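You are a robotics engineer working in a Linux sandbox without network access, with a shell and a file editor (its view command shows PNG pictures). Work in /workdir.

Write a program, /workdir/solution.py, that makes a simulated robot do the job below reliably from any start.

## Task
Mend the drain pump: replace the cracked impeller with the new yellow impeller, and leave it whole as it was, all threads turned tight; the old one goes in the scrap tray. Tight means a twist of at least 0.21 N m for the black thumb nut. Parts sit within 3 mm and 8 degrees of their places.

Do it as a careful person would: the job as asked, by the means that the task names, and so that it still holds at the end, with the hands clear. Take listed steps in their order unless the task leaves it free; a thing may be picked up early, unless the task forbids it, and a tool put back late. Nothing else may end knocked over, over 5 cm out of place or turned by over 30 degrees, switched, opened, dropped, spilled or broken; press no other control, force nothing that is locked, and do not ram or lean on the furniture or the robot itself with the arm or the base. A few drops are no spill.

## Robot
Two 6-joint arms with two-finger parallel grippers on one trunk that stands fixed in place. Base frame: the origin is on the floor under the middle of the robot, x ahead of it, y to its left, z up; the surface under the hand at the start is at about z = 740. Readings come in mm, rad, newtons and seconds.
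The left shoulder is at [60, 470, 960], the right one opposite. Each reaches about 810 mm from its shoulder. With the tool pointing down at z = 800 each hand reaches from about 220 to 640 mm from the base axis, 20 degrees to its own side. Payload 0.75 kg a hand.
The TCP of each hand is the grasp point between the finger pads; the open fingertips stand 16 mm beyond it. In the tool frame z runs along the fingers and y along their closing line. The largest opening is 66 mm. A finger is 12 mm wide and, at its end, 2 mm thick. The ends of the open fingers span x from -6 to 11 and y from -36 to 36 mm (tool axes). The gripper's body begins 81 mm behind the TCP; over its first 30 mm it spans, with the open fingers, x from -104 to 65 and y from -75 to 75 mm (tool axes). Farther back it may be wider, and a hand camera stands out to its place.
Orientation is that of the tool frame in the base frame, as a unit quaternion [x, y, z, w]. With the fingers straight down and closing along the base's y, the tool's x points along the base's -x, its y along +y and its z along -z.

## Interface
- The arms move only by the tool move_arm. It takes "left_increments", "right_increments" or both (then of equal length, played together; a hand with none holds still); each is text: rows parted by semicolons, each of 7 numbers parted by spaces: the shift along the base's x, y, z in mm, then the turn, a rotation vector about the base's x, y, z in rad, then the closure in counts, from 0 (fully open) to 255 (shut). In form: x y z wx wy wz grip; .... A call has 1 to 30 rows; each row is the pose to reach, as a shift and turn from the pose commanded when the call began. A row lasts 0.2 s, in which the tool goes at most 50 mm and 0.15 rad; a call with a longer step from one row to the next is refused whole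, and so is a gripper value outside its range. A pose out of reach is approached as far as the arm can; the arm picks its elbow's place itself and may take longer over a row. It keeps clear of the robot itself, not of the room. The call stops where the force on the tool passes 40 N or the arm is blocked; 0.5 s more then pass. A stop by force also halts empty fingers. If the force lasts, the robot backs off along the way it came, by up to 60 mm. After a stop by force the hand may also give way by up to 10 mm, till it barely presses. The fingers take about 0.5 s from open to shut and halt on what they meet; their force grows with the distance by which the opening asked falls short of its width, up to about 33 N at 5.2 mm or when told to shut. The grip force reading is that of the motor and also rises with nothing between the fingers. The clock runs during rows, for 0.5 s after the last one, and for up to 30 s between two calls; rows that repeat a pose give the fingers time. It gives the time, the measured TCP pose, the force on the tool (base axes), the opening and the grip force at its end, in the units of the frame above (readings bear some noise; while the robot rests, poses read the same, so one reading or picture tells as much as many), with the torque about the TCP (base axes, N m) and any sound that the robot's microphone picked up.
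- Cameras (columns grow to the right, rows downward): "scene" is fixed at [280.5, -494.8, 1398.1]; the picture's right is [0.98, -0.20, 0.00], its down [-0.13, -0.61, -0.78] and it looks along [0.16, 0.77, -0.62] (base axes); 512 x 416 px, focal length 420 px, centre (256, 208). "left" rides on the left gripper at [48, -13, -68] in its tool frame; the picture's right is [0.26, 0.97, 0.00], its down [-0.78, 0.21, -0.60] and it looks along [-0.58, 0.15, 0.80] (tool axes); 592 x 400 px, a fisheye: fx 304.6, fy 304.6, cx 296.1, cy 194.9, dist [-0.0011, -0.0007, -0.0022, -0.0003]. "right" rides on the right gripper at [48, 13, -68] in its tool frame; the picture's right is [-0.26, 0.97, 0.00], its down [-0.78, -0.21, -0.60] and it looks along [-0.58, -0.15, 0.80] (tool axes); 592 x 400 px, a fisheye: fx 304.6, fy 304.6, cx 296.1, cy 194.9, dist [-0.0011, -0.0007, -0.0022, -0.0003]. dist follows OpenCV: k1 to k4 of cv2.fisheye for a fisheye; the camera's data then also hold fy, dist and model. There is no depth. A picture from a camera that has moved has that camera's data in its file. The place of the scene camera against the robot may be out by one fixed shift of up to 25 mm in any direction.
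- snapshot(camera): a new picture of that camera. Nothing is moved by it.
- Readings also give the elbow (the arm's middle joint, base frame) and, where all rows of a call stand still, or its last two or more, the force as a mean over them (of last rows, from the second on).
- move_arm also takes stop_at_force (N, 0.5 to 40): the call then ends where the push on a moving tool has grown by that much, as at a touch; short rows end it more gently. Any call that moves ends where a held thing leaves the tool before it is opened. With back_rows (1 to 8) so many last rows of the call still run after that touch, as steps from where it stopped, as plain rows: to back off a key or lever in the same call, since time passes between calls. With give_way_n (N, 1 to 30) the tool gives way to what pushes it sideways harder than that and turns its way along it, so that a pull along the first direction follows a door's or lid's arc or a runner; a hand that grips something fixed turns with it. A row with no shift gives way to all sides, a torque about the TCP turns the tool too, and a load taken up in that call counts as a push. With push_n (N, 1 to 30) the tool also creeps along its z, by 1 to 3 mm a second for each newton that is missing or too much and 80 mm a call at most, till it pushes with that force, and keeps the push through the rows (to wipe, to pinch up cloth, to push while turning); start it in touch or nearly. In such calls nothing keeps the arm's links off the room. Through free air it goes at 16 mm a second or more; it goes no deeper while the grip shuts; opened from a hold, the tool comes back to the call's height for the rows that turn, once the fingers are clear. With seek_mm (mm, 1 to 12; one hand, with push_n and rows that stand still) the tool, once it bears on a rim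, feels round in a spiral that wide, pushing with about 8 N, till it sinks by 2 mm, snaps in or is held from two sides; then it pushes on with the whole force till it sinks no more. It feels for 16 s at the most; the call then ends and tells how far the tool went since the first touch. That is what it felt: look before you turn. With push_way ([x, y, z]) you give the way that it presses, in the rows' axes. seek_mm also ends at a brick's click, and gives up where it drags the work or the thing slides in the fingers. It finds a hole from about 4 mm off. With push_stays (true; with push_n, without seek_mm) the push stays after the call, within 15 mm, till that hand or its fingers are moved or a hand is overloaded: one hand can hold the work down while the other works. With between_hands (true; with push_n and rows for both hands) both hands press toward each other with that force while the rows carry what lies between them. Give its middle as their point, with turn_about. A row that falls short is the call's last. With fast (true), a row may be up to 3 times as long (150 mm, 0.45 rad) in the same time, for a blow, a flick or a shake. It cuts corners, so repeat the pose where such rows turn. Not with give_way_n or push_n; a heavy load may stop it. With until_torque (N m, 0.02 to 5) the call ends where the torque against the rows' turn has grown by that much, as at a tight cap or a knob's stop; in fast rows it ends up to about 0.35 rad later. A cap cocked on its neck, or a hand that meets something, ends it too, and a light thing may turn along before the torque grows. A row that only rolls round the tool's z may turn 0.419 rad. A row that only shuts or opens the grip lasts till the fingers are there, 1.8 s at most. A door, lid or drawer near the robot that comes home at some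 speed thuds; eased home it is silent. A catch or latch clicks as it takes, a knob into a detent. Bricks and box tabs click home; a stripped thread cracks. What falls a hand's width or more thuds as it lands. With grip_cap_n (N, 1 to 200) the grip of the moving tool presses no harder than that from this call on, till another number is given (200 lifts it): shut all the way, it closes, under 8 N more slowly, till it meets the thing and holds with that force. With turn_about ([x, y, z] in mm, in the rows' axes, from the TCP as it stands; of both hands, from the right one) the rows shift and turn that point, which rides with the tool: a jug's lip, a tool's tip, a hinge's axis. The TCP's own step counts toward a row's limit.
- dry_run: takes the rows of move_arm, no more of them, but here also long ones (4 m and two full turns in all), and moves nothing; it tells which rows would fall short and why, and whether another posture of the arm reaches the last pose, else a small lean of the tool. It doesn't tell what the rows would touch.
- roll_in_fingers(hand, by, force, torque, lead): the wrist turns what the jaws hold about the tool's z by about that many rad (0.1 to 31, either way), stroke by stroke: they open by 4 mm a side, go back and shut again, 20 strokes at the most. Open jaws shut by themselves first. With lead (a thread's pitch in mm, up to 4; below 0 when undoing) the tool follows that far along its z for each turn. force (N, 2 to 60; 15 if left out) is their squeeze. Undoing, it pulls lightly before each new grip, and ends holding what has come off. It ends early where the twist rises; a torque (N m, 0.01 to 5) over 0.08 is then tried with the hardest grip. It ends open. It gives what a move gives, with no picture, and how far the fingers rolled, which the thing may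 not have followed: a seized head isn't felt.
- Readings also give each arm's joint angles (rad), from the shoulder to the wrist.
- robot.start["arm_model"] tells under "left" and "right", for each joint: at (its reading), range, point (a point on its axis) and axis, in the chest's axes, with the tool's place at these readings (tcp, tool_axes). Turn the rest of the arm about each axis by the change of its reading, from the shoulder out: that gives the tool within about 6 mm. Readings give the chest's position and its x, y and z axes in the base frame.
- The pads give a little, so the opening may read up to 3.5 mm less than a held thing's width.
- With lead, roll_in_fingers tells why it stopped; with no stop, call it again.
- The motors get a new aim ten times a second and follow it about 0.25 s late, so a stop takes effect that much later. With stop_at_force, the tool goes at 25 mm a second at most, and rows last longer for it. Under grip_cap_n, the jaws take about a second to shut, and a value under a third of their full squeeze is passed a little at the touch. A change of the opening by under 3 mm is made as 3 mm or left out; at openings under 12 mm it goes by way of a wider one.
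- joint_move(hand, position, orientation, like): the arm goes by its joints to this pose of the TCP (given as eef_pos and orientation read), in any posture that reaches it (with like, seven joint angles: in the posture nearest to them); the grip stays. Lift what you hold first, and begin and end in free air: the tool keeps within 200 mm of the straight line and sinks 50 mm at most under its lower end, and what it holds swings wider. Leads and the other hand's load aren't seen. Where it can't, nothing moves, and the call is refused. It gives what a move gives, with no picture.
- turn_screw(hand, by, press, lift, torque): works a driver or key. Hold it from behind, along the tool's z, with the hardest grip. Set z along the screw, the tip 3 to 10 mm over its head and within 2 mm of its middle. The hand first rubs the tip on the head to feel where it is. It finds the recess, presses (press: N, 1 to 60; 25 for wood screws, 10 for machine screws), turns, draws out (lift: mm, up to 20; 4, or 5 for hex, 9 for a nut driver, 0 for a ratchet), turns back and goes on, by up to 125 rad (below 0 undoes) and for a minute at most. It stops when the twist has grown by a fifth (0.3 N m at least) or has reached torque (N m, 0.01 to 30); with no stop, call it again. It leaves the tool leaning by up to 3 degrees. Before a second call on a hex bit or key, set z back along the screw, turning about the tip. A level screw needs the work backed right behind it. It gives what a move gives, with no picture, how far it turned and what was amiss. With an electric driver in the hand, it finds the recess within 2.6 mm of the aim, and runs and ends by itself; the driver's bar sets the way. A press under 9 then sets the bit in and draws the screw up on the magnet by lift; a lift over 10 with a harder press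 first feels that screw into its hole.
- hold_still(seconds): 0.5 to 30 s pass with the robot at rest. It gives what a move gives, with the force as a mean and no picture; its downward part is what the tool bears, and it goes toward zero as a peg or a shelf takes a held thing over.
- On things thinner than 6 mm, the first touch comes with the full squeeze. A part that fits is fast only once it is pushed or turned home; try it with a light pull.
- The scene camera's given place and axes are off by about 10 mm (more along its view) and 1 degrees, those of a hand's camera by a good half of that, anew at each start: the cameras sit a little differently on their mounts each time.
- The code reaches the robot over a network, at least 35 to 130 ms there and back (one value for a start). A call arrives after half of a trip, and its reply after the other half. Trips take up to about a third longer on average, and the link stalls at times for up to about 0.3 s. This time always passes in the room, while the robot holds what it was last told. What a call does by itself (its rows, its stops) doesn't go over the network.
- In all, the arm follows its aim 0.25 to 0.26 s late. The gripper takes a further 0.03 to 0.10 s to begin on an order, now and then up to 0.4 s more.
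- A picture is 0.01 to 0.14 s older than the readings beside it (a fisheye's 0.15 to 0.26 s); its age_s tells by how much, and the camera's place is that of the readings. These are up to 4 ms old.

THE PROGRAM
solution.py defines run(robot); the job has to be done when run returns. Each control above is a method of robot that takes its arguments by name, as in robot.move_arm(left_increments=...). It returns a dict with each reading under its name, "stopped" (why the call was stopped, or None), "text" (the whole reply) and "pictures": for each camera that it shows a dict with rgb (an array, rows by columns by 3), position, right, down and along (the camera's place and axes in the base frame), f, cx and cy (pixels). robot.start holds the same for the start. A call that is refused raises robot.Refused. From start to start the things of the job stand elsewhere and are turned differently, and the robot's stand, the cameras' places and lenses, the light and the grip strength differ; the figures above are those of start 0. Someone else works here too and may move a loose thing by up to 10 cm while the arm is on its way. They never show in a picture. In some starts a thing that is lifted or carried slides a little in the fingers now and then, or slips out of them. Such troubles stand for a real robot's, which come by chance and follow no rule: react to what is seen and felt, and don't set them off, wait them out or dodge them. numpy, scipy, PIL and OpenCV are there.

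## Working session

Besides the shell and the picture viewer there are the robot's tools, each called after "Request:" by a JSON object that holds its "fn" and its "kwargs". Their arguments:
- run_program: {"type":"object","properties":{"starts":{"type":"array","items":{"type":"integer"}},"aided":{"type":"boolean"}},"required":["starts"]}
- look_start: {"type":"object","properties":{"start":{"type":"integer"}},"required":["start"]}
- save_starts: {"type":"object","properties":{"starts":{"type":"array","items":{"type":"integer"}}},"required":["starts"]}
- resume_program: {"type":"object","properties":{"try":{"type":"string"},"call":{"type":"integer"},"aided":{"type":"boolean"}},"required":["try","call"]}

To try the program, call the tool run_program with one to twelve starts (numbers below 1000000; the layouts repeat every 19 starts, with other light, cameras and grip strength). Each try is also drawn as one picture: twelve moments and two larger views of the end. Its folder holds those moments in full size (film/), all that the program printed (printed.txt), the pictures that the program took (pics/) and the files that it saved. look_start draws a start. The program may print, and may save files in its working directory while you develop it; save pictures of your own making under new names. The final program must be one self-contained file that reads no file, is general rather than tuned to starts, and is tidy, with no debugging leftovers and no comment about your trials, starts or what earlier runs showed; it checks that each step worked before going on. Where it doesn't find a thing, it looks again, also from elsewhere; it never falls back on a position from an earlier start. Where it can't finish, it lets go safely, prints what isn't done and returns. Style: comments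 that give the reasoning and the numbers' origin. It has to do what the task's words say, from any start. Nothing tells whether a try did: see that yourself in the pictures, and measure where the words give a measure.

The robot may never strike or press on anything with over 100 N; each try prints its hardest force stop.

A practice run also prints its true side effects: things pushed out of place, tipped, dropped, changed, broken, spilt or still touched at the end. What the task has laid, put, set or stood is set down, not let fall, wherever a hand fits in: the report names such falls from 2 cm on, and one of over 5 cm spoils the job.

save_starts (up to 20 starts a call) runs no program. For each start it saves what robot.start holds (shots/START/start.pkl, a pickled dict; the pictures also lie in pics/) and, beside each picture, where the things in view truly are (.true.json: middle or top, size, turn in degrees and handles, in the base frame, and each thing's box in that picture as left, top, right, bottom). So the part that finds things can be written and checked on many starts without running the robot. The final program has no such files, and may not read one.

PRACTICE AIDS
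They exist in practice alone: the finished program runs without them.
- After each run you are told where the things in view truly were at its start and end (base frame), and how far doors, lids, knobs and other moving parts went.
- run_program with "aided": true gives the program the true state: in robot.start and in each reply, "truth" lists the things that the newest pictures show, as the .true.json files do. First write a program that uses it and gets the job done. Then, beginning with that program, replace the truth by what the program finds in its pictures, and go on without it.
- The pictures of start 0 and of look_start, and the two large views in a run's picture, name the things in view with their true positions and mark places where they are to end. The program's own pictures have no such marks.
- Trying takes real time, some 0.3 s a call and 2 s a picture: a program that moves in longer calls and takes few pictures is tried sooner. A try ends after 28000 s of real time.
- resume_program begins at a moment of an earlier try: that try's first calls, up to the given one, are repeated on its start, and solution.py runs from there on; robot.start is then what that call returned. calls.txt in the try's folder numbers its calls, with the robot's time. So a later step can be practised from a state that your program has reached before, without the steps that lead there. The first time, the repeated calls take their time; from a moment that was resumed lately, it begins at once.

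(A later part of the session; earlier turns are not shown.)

```bash
cd /workdir/dev && ls && wc -l src/*.py && cat src/70_handling.py
```

```text
__pycache__
ba.py
ba0.py
ba2.py
base0.py
chain.py
crop.py
ctx.sh
e1.py
e10.py
e11.py
e12.py
e13.py
e14.py
e15.py
e16.py
e2.py
e3.py
e4.py
e5.py
e6.py
e7.py
e8.py
e9.py
ed.py
fing0.py
fing1.py
fing2.py
fr1.py
geo.py
h2.py
harness.py
imp1.py
kin1.py
kin2.py
last.sh
lib1.py
mk.sh
mont.py
off.py
poses0.pkl
poses1.pkl
poses2.pkl
poses3.pkl
pump1.py
pump2.py
pump3.py
sl.sh
slips.py
src
t1.py
t10.py
t11.py
t12.py
t13.py
t14.py
t15.py
t16.py
t2.py
t3.py
t4.py
t5.py
t6.py
t7.py
t8.py
t9.py
vis.py
why.sh
   98 src/10_math.py
  101 src/20_solids.py
   89 src/30_models.py
  266 src/40_vision.py
  342 src/50_arm.py
  293 src/60_world.py
  365 src/70_handling.py
  295 src/80_job.py
   10 src/90_run.py
 1859 total
# ----------------------------------------------------------------------------- fetching and putting down

SIDE = {'left': 1, 'right': -1}
PARKED = {'left': (320, 450, 980), 'right': (300, -380, 980)}
# Places, high over the leaflet's top, from which the hand cameras see all of the bench that is within reach.
LOOKOUTS = [('left', 430, 110), ('left', 270, 200), ('right', 330, -100), ('left', 330, 420), ('right', 250, -130),
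            ('left', 500, 330), ('right', 470, -200), ('right', 330, -330), ('left', 250, 80), ('left', 520, 200),
            ('left', 400, 580)]
LOOKOUT_Z, OVERVIEW_Z = 1030.0, 900.0
MOST_LEAN = 0.9                         # rad from the vertical; with more the hand's body comes down on the bench


def squarely(part, local, slack=1.0):
    """Whether a part with this pose in the hand is held as a push straight down on the pump needs it."""
    flipped, pads = local @ pose(R=DOWN), apply(inv(local), PAD) - part.holds[0].point
    square = not part.period or abs(wrap(yaw_of(flipped), part.period)) < 0.25 * slack
    return square and tilt_of(flipped) < 0.09 * slack and abs(pads[2]) < 3.5 * slack and np.linalg.norm(pads[:2]) < 4 * slack


class Handling(World):
    def __init__(self, robot):
        super().__init__(robot)
        self.arms = [self.left, self.right]
        self.active, self.doubtful_spots = None, []

    @staticmethod
    def hand(arm):
        return GRIPPER + fingers(arm.width) + (moved(arm.held.solids, arm.held.local) if arm.held else [])

    @staticmethod
    def room(solids, obstacles, enough):
        return min(clearance(solids, obstacles, enough), lowest(solids) - BENCH_Z)

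    def cruise(self, arm, T):
        """Up, across and down to T, no higher than it takes to pass 18 mm over everything."""
        hand, obstacles, A = self.hand(arm), self.obstacles(), arm.tool
        low = max(A[2, 3], T[2, 3])
        for z in np.arange(low, max(low + 1, 1050), 15):
            up = arm.line(arm.eased(raised(A, z - A[2, 3])), near=True)
            across = arm.line(arm.eased(raised(T, z - T[2, 3])), start=up[-1])
            if all(self.room(moved(hand, arm.tool_at(q)), obstacles, 18) >= 18 for q in up[-1:] + across):
                break
        # A pose is repeated at each corner, since the arm trails its aim and would cut it.
        arm.follow(up + up[-1:] + across + across[-1:] + arm.line(arm.eased(T), 25, across[-1], near=True))

    def park(self, arm):
        self.cruise(arm, pose(PARKED[arm.side], DOWN))

    def travel(self, arm, T):
        """Moves one hand to T, with the other one out of the way."""
        if self.active not in (None, arm):
            self.park(self.active)
        self.active = arm
        self.cruise(arm, T)

    def look_from(self, arm, T):
        """A picture from T, or from as much higher as keeps the hand clear; an empty hand opens to see more."""
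        hand, obstacles = self.hand(arm) + fingers(OPEN), self.obstacles()
        while T[2, 3] < LOOKOUT_Z and self.room(moved(hand, arm.eased(T)), obstacles, 20) < 20:
            T = raised(T, 15)
        self.travel(arm, T)
        if not arm.held and arm.grip:
            arm.jaws(OPEN)
        return self.look(arm)

    def look_at(self, arm, p, roll, height):
        """A picture in which p lies between the fingers, seen some 30 degrees from the vertical."""
        return self.look_from(arm, arm.facing(p, roll) @ pose([0.5 * height, 0, -height]))

    def wake(self):
        """Gets both arms ready: known commands, and cameras placed against the fingers over the plain bench."""
        for arm in self.arms:
            arm.sync()
        for arm, places in ((self.right, ((300, -220), (360, -150), (270, -120))),
                            (self.left, ((320, 430), (290, 350), (380, 470)))):
            for xy in places:
                self.cruise(arm, pose([*xy, 960], DOWN))
                if arm.calibrate():
                    break
            else:
                raise Trouble('the %s camera does not see its fingers' % arm.side)
            self.park(arm)

    def lookouts(self):
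        """Pictures of the bench from one place after the other, each with its arm."""
        for side, x, y in LOOKOUTS:
            arm = getattr(self, side)
            yield arm, self.look_from(arm, pose([x, y, LOOKOUT_Z], DOWN))

    def survey(self, wanted):
        """Looks over the bench till these things are found standing on it."""
        for arm, picture in self.lookouts():
            for thing in wanted:
                if not thing.known:
                    self.find(arm, picture, thing)
            if self.pump.known:
                self.trace_leaflet(arm, picture)
            if all(thing.known for thing in wanted):
                return True
        return False

    def arm_for(self, xy, prefer=None):
        """The preferred arm if a place is within its reach, or else the nearer one."""
        if np.linalg.norm((prefer or self.left).chain.shoulder[:2] - xy) < 690:
            return prefer or self.left
        return min(self.arms, key=lambda arm: np.linalg.norm(arm.chain.shoulder[:2] - xy))

    def inspect(self, part, guess):
        """Views a place from three sides to find how a fallen part lies there."""
        arm, shots = self.arm_for(guess[:2]), []
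        for roll in (-1.2, 0, 1.2):
            picture = self.look_at(arm, guess, roll, 55 + part.size.mean())
            if not roll:
                self.trace_leaflet(arm, picture)
            shots.append(self.shot(arm, picture, part))
        return self.identify(shots, part, guess)

    def seek(self, part):
        """Finds a fallen part: under where it was, or wherever its colour shows from above."""
        def views():
            if part.place is not None:
                arm = self.arm_for(part.xy)
                yield arm, self.look_from(arm, arm.facing(np.r_[part.xy, OVERVIEW_Z + 70]))
            yield from self.lookouts()

        part.lose(fallen=True)
        self.robot.hold_still(seconds=2)                        # it may still be rolling
        tried = []
        for arm, picture in views():
            guesses = self.patches(arm, picture, part)
            if not tried and part.place is not None:
                guesses.append(np.r_[part.xy, min(part.place[2], BENCH_Z + FLANGE_Z)])
            for guess in guesses:
                if all(np.linalg.norm(guess - other) > 30 for other in tried):
                    if self.inspect(part, guess):
                        return
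                    tried.append(guess)
        raise Trouble('the %s is nowhere to be seen' % part.name)

    def locate(self, arm, thing):
        """Finds a loose thing anew, since it may have been moved: from above its last place, then from all round."""
        for shift, roll in (((-20, 0), 0), ((-60, 50), -0.8), ((-60, -50), 0.8)):
            if thing.known or not thing.fallen:
                picture = self.look_from(arm, arm.facing(np.r_[thing.xy + shift, OVERVIEW_Z + 50 * abs(roll)], roll))
                if self.refind(arm, picture, thing):
                    return
        if thing.fallen or not self.survey([thing]):
            if thing is self.tray:
                raise Trouble('the tray is nowhere to be seen')
            self.seek(thing)

    @staticmethod
    def grasps(arm, thing, to_fit):
        """The ways to take a thing, each with its cost. The jaws shut across a hold's axis, about level.

        A lean about the closing line serves the reach, and takes up the tilt of a thing that has fallen over.
        """
        T, leans = thing.pose, np.r_[0, 0.02, 0.04, 0.06, np.arange(0.1, MOST_LEAN + 0.01, 0.05)]
        for hold in thing.holds if thing.fallen else thing.holds[:1]:
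            p, axis = apply(T, hold.point), T[:3, :3] @ hold.axis
            level = T[:3, 1] if abs(axis[2]) > 0.98 else unit(np.cross(axis, UP))
            for angle in np.arange(24) * np.pi / 12:
                y = turn(angle * axis) @ level
                x = unit(np.cross(UP, y))
                roll = wrap(bearing(y) - bearing(arm.facing(p)[:3, 1]))
                for lean in np.r_[-leans, leans[1:]] if abs(y[2]) < 0.3 else ():
                    G = pose(p, np.column_stack([x, y, np.cross(x, y)]) @ turn([0, lean, 0])) @ pose(-PAD)
                    if arm.spare_reach(G) > 2:
                        local = inv(G) @ T
                        again = to_fit and not squarely(thing, local, 0.5)          # it would need a second grasp
                        cost = 0.4 * abs(roll) + 6 * tilt_of(local @ pose(R=DOWN)) + 3 * abs(y[2]) + 2 * again
                        for lift in (0, 2, 4):
                            yield cost + 0.4 * lift + (hold is not thing.holds[0]), hold, raised(G, lift)

    def plan_grasp(self, arm, thing, to_fit):
        """Cost, hold and pose of the best grasp that is clear of everything, also on the way down to it."""
        obstacles, body, best = self.obstacles(but=[thing]), thing.body, (np.inf, None, None)
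        for cost, hold, G in sorted(self.grasps(arm, thing, to_fit), key=lambda option: option[0]):
            if cost >= best[0]:
                break
            hand, tips = moved(GRIPPER, G), moved(fingers(hold.opening), G)
            # Nothing of the thing but its hold may meet the fingers, and they keep 2 mm from the bench.
            snug = min(lowest(tips) - BENCH_Z, clearance(moved(fingers(hold.width + 7), G), body, 2))
            room = min(12, lowest(hand) - BENCH_Z - 3)
            for z in (0, 12, 25):
                if snug > 0.8 and room > 1:
                    snug = min(snug, clearance(moved(tips + hand, pose(z * UP)), body, 2))
                    room = min(room, clearance(moved(tips + hand, pose(z * UP)), obstacles, 12))
            cost += 0.4 * (12 - room) + 2 * (2 - snug)
            if snug > 0.8 and room > 1 and cost < best[0] and arm.reaches(G):
                best = cost, hold, G
        return best

    def grip(self, arm, thing, grasp):
        """From just above, goes down round a thing and shuts on it; grasp() gives the pose as it is then believed."""
        arm.go(raised(grasp(), 2), PAD, step=8)
        if arm.force[2] > TOUCH + 4:
            raise Trouble('a finger came down on something at the ' + thing.name)
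        picture = self.look(arm)
        if not thing.seated:
            thing.doubt(0.7, 0.01)
            if not self.measure(arm, picture, thing, calm=5):
                raise Trouble('the %s is not between the fingers' % thing.name)
        arm.settle(grasp(), PAD, within=1.0)
        self.shut(arm, thing)

    @staticmethod
    def shut(arm, thing):
        arm.jaws(0)
        if abs(arm.width - thing.hold.width) > 3:
            arm.jaws(thing.hold.opening)
            raise Trouble('the grip on the %s has the wrong width' % thing.name)

    @staticmethod
    def attach(arm, thing):
        """From now on the thing rides in the hand; shutting has centred it between the pads."""
        local = inv(arm.tool) @ thing.pose
        local[1, 3] -= apply(local, thing.hold.point)[1]
        thing.put(arm, local, [0.8, 0.4, 1.0, 0.012, 0.012, 0.03] if not thing.fallen else [1] * 3 + [0.05] * 3)
        arm.held = thing

    def pick(self, thing, to_fit=False, prefer=None):
        """Takes a loose thing with the arm that gets at it best."""
        self.locate(self.arm_for(thing.xy, prefer), thing)
        arm = None
        for _ in range(6):
            plans = [(*self.plan_grasp(a, thing, to_fit), a) for a in self.arms]
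            _, hold, G, best = min(plans, key=lambda plan: plan[0] + 1.5 * (plan[3] is not (arm or prefer or self.left)))
            if G is None:
                raise Trouble('no hand gets at the ' + thing.name)
            miss = gap(best.eased(raised(G, 30)), best.tool)
            if arm is best and hold is thing.hold and np.linalg.norm(miss[:2]) < 8 and np.linalg.norm(miss[3:]) < 0.3:
                break
            arm, thing.hold = best, hold
            self.travel(arm, raised(G, 30))
            arm.jaws(hold.opening)
            if not self.refind(arm, self.look(arm), thing):     # someone has moved it meanwhile
                self.locate(arm, thing)
        else:
            raise Trouble('the views of the %s do not agree' % thing.name)
        relative = inv(thing.pose) @ G
        self.grip(arm, thing, lambda: thing.pose @ relative)
        on_pump = lowest(thing.body) > BENCH_Z + 40
        self.attach(arm, thing)
        if on_pump and not arm.slide(45, 25, PAD, chunk=8):     # it may hang on a stud
            raise Trouble('the %s is caught on the pump' % thing.name)
        arm.go(raised(arm.tool, 25), PAD)
        self.look(arm)

    def set_down_pose(self, arm, xy, floor):
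        """The tool's pose that sets the held thing down there as nearly upright as the hand can lean, or None."""
        thing, options = arm.held, []
        for roll in np.r_[np.clip(arm.q[5], -2.8, 2.8), np.arange(-2.8, 2.9, 0.4)]:
            R = arm.facing(np.r_[xy, floor], roll)[:3, :3]
            tilt, axis = tilt_of(R @ thing.local[:3, :3]), unit(np.cross(R @ thing.local[:3, 2], UP))
            for lean in np.arange(min(tilt, MOST_LEAN), min(tilt, 0.55) - 0.01, -0.05):
                options.append((6 * (tilt - lean) + 0.3 * abs(roll - arm.q[5]), pose(R=turn(lean * axis) @ R)))
        load = moved(thing.solids, thing.local) + fingers(arm.width)
        obstacles = [s for s in self.obstacles() if s.points[:, 2].max() > floor + 2]
        for _, G in sorted(options, key=lambda option: option[0]):
            G[:3, 3] = np.r_[xy - apply(G @ thing.local, thing.middle)[:2], floor - lowest(moved(load, G))]
            hand = moved(GRIPPER, G)
            if lowest(hand) > floor + 12 and clearance(hand + moved(fingers(OPEN), G), obstacles, 8) >= 8 and arm.reaches(G):
                return G
        return None

    def free_spot(self, arm, users):
        """A roomy place on the bench that these arms reach; the strip that both reach is kept for handing over."""
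        bodies = [t.body for t in self.placed() if t.on is None] + [self.leaflet] * bool(self.leaflet)
        outlines = [cv2.convexHull(np.vstack([s.points[:, :2] for s in body]).astype(np.float32)) for body in bodies]
        radius, options = np.linalg.norm(arm.held.points[:, :2], axis=1).max(), []
        for xy in np.mgrid[280:600:15, -300:600:15].reshape(2, -1).T.astype(float):
            reach = [np.linalg.norm(xy - user.chain.shoulder[:2]) for user in users]
            if 270 < min(reach) and max(reach) < 590 and all(np.linalg.norm(xy - p) > 60 for p in self.doubtful_spots):
                room = min([-cv2.pointPolygonTest(o, tuple(xy), True) for o in outlines] + [999]) - radius
                in_the_way = max(0, 200 - SIDE[arm.side] * xy[1]) if len(set(users)) == 1 else 0
                cost = 0.1 * np.linalg.norm(xy - arm.held.xy) + 0.3 * in_the_way + 0.5 * max(0, max(reach) - 550)
                if room > 15:
                    options.append((cost - min(room, 75), xy))
        for _, xy in sorted(options, key=lambda option: option[0]):
            if self.set_down_pose(arm, xy, BENCH_Z) is not None:
                return xy
        raise Trouble('no free place for the ' + arm.held.name)

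    def is_bare(self, arm, picture, xy):
        """Whether all that the picture shows of the bench within 45 mm of a place is bare."""
        disc = np.array([(*(xy + r * p), BENCH_Z) for r in range(5, 50, 5) for p in ring(0, 0, 1.0)])
        uv = picture.project(apply(inv(arm.tool @ arm.eye), disc))
        u, v = uv[picture.inside(uv, 1)].round().astype(int).T
        seen = self.unexplained(arm, picture)[v, u]
        return seen.sum() > 30 and picture.painted('bench')[v, u][seen].mean() > 0.93

    def hover(self, arm, xy, floor, height):
        """Brings the held thing over a place, turned as it is to be set down."""
        G = self.set_down_pose(arm, xy, floor)
        if G is None:
            raise Trouble('there is no room to set down the ' + arm.held.name)
        miss = gap(G, arm.tool)
        if np.linalg.norm(miss[:2]) < 15 and np.linalg.norm(miss[3:]) < 0.2:
            arm.go(raised(G, height), PAD)
        else:
            self.travel(arm, raised(G, height))

    def lower(self, arm, floor):
        """Lowers the held thing till the surface at this height bears it, lets go and draws the hand up."""
        thing = arm.held

        def height():
            return lowest(moved(self.hand(arm), arm.tool)) - floor

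        arm.go(raised(arm.tool, 7 - height()), PAD, step=8)
        if arm.slide(-height() - 10, TOUCH, PAD, chunk=4):
            thing.fallen = True                                 # it has given way in the fingers
        elif height() > (15 if thing.fallen else 7):
            raise Trouble('the %s comes down on something' % thing.name)
        arm.relax()
        arm.held, T = None, thing.pose
        if thing.fallen or tilt_of(T) > 0.15:
            thing.lose(fallen=True)
        else:
            thing.put(None, upright([*T[:2, 3], floor], yaw_of(T)), standing(2, 0.05))
        arm.jaws(thing.hold.opening + 4)
        arm.go(raised(arm.tool, 40), PAD, step=12)

    def put_down(self, arm, users):
        """Sets the held thing on a free place of the bench."""
        for _ in range(6):
            xy = self.free_spot(arm, users)
            self.hover(arm, xy, BENCH_Z, 45)
            self.doubtful_spots.append(xy)
            if self.is_bare(arm, self.look(arm), xy):
                break
        else:
            raise Trouble('no bare place for the ' + arm.held.name)
        self.hover(arm, xy, BENCH_Z, 20)
        self.lower(arm, BENCH_Z)
        self.doubtful_spots.pop()

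    def stow(self, part):
        """Sees to it that a loose part stands upright on the bench; each round turns a fallen one by up to 100 degrees."""
        for _ in range(12):
            if part.on in self.arms:
                self.put_down(part.on, [self.left, part.on])
            elif not part.known:
                self.locate(self.arm_for(part.xy), part)
            elif part.fallen:
                self.pick(part)
            else:
                return
        raise Trouble('the %s does not stay upright' % part.name)

    def squarely_held(self, part):
        return part.on is self.left and not part.fallen and squarely(part, part.local)

    def fetch(self, part):
        """Gets a loose part squarely into the left hand."""
        for _ in range(7):
            if self.squarely_held(part):
                return
            if part.on in self.arms:
                self.put_down(part.on, [self.left, part.on])
            self.pick(part, to_fit=True)
        raise Trouble('the %s does not sit squarely in the hand' % part.name)
```

```bash
cd /workdir/dev && cat src/80_job.py src/90_run.py
```

```text
# ----------------------------------------------------------------------------- the job

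STROKE = 2.85                           # the last joint turns from minus this to plus this; its range is 3.05
LEAD = 2 * STROKE / (2 * np.pi)         # mm that a nut travels in a stroke: the thread's pitch is 1 mm
THREAD = 6.0                            # mm of thread over a nut's seat; above that the stud is plain
TWIST = 0.33                            # N m: half as much again as asked, and below the 0.5 at which the pads slip
PUSH, PULL = 32.0, 36.0                 # N as read: 25 for a push fit and the joints' friction, short of the stop at 40
HOME = 2.2                              # mm over its seat up to which a part counts as home; the job allows 3


class Job(Handling):
    def __init__(self, robot):
        super().__init__(robot)
        self.seats = {part: part.local for part in (self.housing, self.old, *self.nuts)}
        self.seats[self.new] = self.seats[self.old]

    def over_seat(self, part):
        return inv(self.pump.pose @ self.seats[part]) @ part.pose

    def height(self, part):
        return self.over_seat(part)[2, 3]

    def top(self, part):
        """The height over its seat at which a part leaves its shaft or studs."""
        return (SHAFT_TOP if part in (self.old, self.new) else STUD_TOP) - self.seats[part][2, 3]

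    def threaded(self, part):
        """Whether a part is on its shaft or studs."""
        T = self.over_seat(part)
        return np.linalg.norm(T[:2, 3]) < 4 and tilt_of(T) < 0.25 and T[2, 3] < self.top(part) - 2

    def seat_at(self, part, height):
        self.seat(part, raised(self.seats[part], max(0, height)))

    def study(self):
        """Finds the things, then views the pump from three sides, which tells how the left hand truly leans."""
        if not self.survey([self.pump, self.new, self.tray]):
            raise Trouble('not found: ' + ', '.join(t.name for t in (self.pump, self.new, self.tray) if not t.known))
        arm = self.left
        for shift, roll in (((-70, -30, 210), 0.7), ((-30, 60, 190), -0.5), ((-50, 0, 180), 0.2)):
            self.travel(arm, arm.facing(self.pump.pose[:3, 3] + shift, roll))
            picture = arm.snapshot()
            if not self.measure(arm, picture, self.pump, least=40):
                self.pump.lose()
                raise Trouble('the pump is not where it was seen')
            self.trace_leaflet(arm, picture)

    def gauge(self, part):
        """How high a part on the pump sits, as a slanting view shows it."""
        arm, seat = self.left, self.pump.pose @ self.seats[part]
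        for roll in (0.7, -0.7):
            picture = self.look_at(arm, apply(seat, part.middle), roll, 85)
            self.belief.loosen(part.name, [0.1, 0.1, 3, 0.002, 0.002, 0.02])
            if self.measure(arm, picture, part, share=0.7, calm=5):
                self.seat_at(part, self.height(part))
                return self.height(part)
        part.lose(fallen=True)
        raise Trouble('the %s is not to be seen on its seat' % part.name)

    def grip_seated(self, part, roll=None):
        """Grips a part on the pump: a nut with the last joint at roll, another part square to the pump."""
        arm = self.left

        def grasp():
            p = apply(part.pose, part.hold.point)
            return (pose(p, self.pump.pose[:3, :3] @ DOWN) if roll is None else arm.facing(p, roll)) @ pose(-PAD)

        self.travel(arm, raised(grasp(), 35))
        arm.jaws(part.hold.opening)
        self.look(arm)
        self.grip(arm, part, grasp)

    def let_go(self, part):
        self.left.jaws(part.hold.opening)
        self.left.go(raised(self.left.tool, 35), PAD, step=12)

    def turn_nut(self, nut, angle):
        """Rolls the last joint, with the nut in its grip, to this angle, and keeps count of the nut's height."""
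        arm = self.left
        before, lift = arm.q[5], (angle - arm.q[5]) / (2 * np.pi)
        arm.roll(angle, lift)
        self.seat_at(nut, min(THREAD, self.height(nut) + (arm.q[5] - before) / (2 * np.pi)))
        if abs(arm.width - nut.hold.width) > 3:
            raise Trouble('the fingers slipped on the ' + nut.name)

    def regrip_nut(self, nut, angle):
        arm = self.left
        arm.jaws(nut.hold.opening - 3)
        arm.roll(angle)
        grasp = arm.facing(apply(nut.pose, nut.hold.point), angle) @ pose(-PAD)
        miss = apply(grasp, PAD) - apply(arm.tool, PAD)
        if np.linalg.norm(miss[:2]) > 2 or abs(miss[2]) > 2:
            arm.settle(grasp, PAD, within=1.0)
        self.shut(arm, nut)

    def unscrew(self, nut):
        """Turns a nut off its thread; it is then in the hand."""
        arm = self.left
        self.grip_seated(nut, -STROKE)
        for _ in range(14):
            self.turn_nut(nut, STROKE)
            # Once the thread should have run out, a light pull tells whether it has.
            if self.height(nut) > THREAD - 0.01:
                before = inv(arm.tool) @ nut.pose
                if arm.slide(4, 12, PAD):
                    nut.put(None, arm.tool @ before, standing(1, 0.1))
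                    return
                arm.relax()
            self.regrip_nut(nut, -STROKE)
        raise Trouble('the %s does not come off' % nut.name)

    def take_off(self, part):
        """Frees a part that is on the pump and draws it straight up, clear of its studs or its shaft."""
        if not part.seated:
            return
        if part in self.nuts:
            self.unscrew(part)
        else:
            self.grip_seated(part)
        self.attach(self.left, part)
        if not self.left.slide(self.top(part) + 5 - self.height(part), PULL, PAD, chunk=8):
            raise Trouble('the %s sticks' % part.name)
        self.left.go(raised(self.left.tool, 15), PAD)

    def remove(self, part):
        self.take_off(part)
        self.stow(part)

    def scrap(self):
        """Takes the cracked impeller to the tray; if that lies beyond one arm's reach, the other takes it over on the bench."""
        old, tray = self.old, self.tray
        self.take_off(old)
        for _ in range(5):
            xy = tray.xy
            if old.on not in self.arms:
                if old.known and tray.known and (np.abs(apply(inv(tray.pose), old.place)) < [55, 45, 30]).all():
                    return
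                self.pick(old, prefer=min(self.arms, key=lambda arm: np.linalg.norm(arm.chain.shoulder[:2] - xy)))
            arm = old.on
            reach = {a: np.linalg.norm(a.chain.shoulder[:2] - xy) for a in self.arms}
            if reach[arm] > max(635, min(reach.values())):
                self.put_down(arm, self.arms)
                continue
            self.locate(arm, tray)
            if np.linalg.norm(tray.xy - xy) < 30:
                self.hover(arm, tray.xy, BENCH_Z + TRAY_FLOOR, 50)
                tray.doubt(3, 0.03)
                if self.measure(arm, self.look(arm), tray, least=30, calm=5):
                    self.hover(arm, tray.xy, BENCH_Z + TRAY_FLOOR, 30)
                    self.lower(arm, BENCH_Z + TRAY_FLOOR)
                    return
        raise Trouble('no hand gets the cracked impeller to the tray')

    def put_on(self, part, bottom, force, roll=None):
        """Sets a part over its shaft or studs and pushes it down to this height over its seat; the fingers stay on it."""
        arm, top = self.left, self.top(part)
        if part.seated:
            self.grip_seated(part, roll)
            self.attach(arm, part)
        else:
            self.fetch(part)
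        if part.period:
            # Of the turns in which it looks the same, the one nearest to the hand's usual turn.
            spin = -part.period * np.round(yaw_of(part.local @ pose(R=DOWN)) / -part.period)
        else:
            seat = self.pump.pose @ self.seats[part]
            spin = yaw_of(inv(seat) @ arm.facing(seat[:3, 3], roll) @ part.local)

        def over(height):
            return self.pump.pose @ self.seats[part] @ upright(height * UP, spin) @ inv(part.local)

        if not self.threaded(part):
            self.travel(arm, over(top + 28))
            self.look(arm)
            arm.go(over(top + 7), part.local[:3, 3], step=7)
            self.look(arm)
        for _ in range(6):
            if not self.squarely_held(part):
                raise Trouble('the %s has slid in the fingers' % part.name)
            base = part.local[:3, 3]
            if self.height(part) > top - 3:
                arm.settle(over(top + 4), base, within=0.6, height=1.5)
            if arm.slide(min(-2, top - 4 - self.height(part)), force, base, chunk=3):
                arm.slide(bottom - 6 - self.height(part), force, base, chunk=7)
            self.look(arm)
            height = self.height(part)
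            arm.relax()
            if height < bottom + 2.5:
                arm.held = None
                self.seat_at(part, bottom)
                return
            if height > top - 3:                                # it stands on the tip
                arm.go(raised(arm.tool, 5), base)
        raise Trouble('the %s stops %.0f mm short of its seat' % (part.name, height - bottom))

    def fit(self, part, force):
        if not part.seated or self.height(part) > HOME:
            self.put_on(part, 0, force)
            self.let_go(part)
            if self.gauge(part) > HOME:
                raise Trouble('the %s is not quite home' % part.name)
        self.seat_at(part, 0)

    def tighten(self, nut):
        """Turns the gripped nut in small steps till it is tight. The twist grows by about 1 N m a rad on the seat."""
        arm, readings = self.left, []
        for _ in range(8):
            while arm.aim[5] > 0.2 - STROKE:
                friction = max(0.1, np.median([r for r in readings if r < 0.22] or [0.14]))
                twist = readings[-1] - friction if readings else 0.1
                if twist > TWIST:
                    arm.roll(arm.q[5])
                    return
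                self.turn_nut(nut, arm.aim[5] - (0.18 if twist < 0.06 else 0.05))
                readings.append(arm.torque[2])
            self.regrip_nut(nut, STROKE)
            readings.append(0.22)
        raise Trouble('the %s does not get tight' % nut.name)

    def screw_on(self, nut):
        if nut.seated:
            self.grip_seated(nut, STROKE)
        else:
            self.put_on(nut, THREAD, 12, STROKE)
        while self.height(nut) > LEAD + 0.3:
            self.turn_nut(nut, -STROKE)
            self.regrip_nut(nut, STROKE)
        self.tighten(nut)
        self.let_go(nut)
        if self.gauge(nut) > HOME and self.gauge(nut) > HOME:
            self.remove(nut)
            raise Trouble('the %s went tight before it was down' % nut.name)
        self.seat_at(nut, 0)

    def release(self):
        """After trouble: a part that is still on its shaft or studs is left there; the hand is drawn up."""
        arm = self.active
        if arm is None:
            return
        arm.relax()
        part = arm.held
        if part and self.threaded(part):
            arm.slide(-self.height(part), TOUCH, PAD)
            arm.relax()
            arm.held = None
            self.seat_at(part, self.height(part))
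        if not arm.held and arm.grip == counts(0):
            arm.jaws(min(OPEN, arm.width + 18))
        arm.go(raised(arm.tool, np.clip(OVERVIEW_Z + 30 - arm.tool[2, 3], 0, 35)), PAD)

    def take_stock(self, part):
        """After trouble: finds a part that has fallen, maybe on to its shaft or studs, and sees how high it sits there."""
        if part.fallen and not part.known:
            self.seek(part)
            if self.threaded(part):
                self.seat_at(part, self.height(part))
        if part.seated:
            self.gauge(part)

    def withdraw(self):
        """Sets down whatever is still held and takes the hands clear."""
        for arm in self.arms:
            if arm.held:
                self.put_down(arm, [arm])
        if self.active:
            self.park(self.active)

    def attempt(self, part, step):
        """Runs a step with a part, up to ten times; each step goes on from whatever state the things are in."""
        for count in range(10):
            try:
                if count:
                    self.release()
                if count and part:
                    self.take_stock(part)
                step()
                return True
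            except (Trouble, self.robot.Refused) as why:
                print('Trouble:', why)
        return False

    def steps(self):
        (first, second), housing, old, new = self.nuts, self.housing, self.old, self.new
        return [('get ready', None, self.wake),
                ('find the things', None, self.study),
                ('take off the first nut', first, lambda: self.remove(first)),
                ('take off the second nut', second, lambda: self.remove(second)),
                ('lift off the housing', housing, lambda: self.remove(housing)),
                ('scrap the cracked impeller', old, self.scrap),
                ('fit the yellow impeller', new, lambda: self.fit(new, PUSH)),
                ('put the housing back', housing, lambda: self.fit(housing, 16)),
                ('screw on the first nut', first, lambda: self.screw_on(first)),
                ('screw on the second nut', second, lambda: self.screw_on(second))]


def run(robot):
    job = Job(robot)
    steps = job.steps()
    while steps and job.attempt(*steps[0][1:]):
        steps.pop(0)
    if steps:
        job.attempt(None, job.release)
    if not job.attempt(None, job.withdraw):
        steps.append(('take the hands clear',))
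    print('Not done: ' + '; '.join(step[0] for step in steps) if steps else 'The pump is mended.')
```

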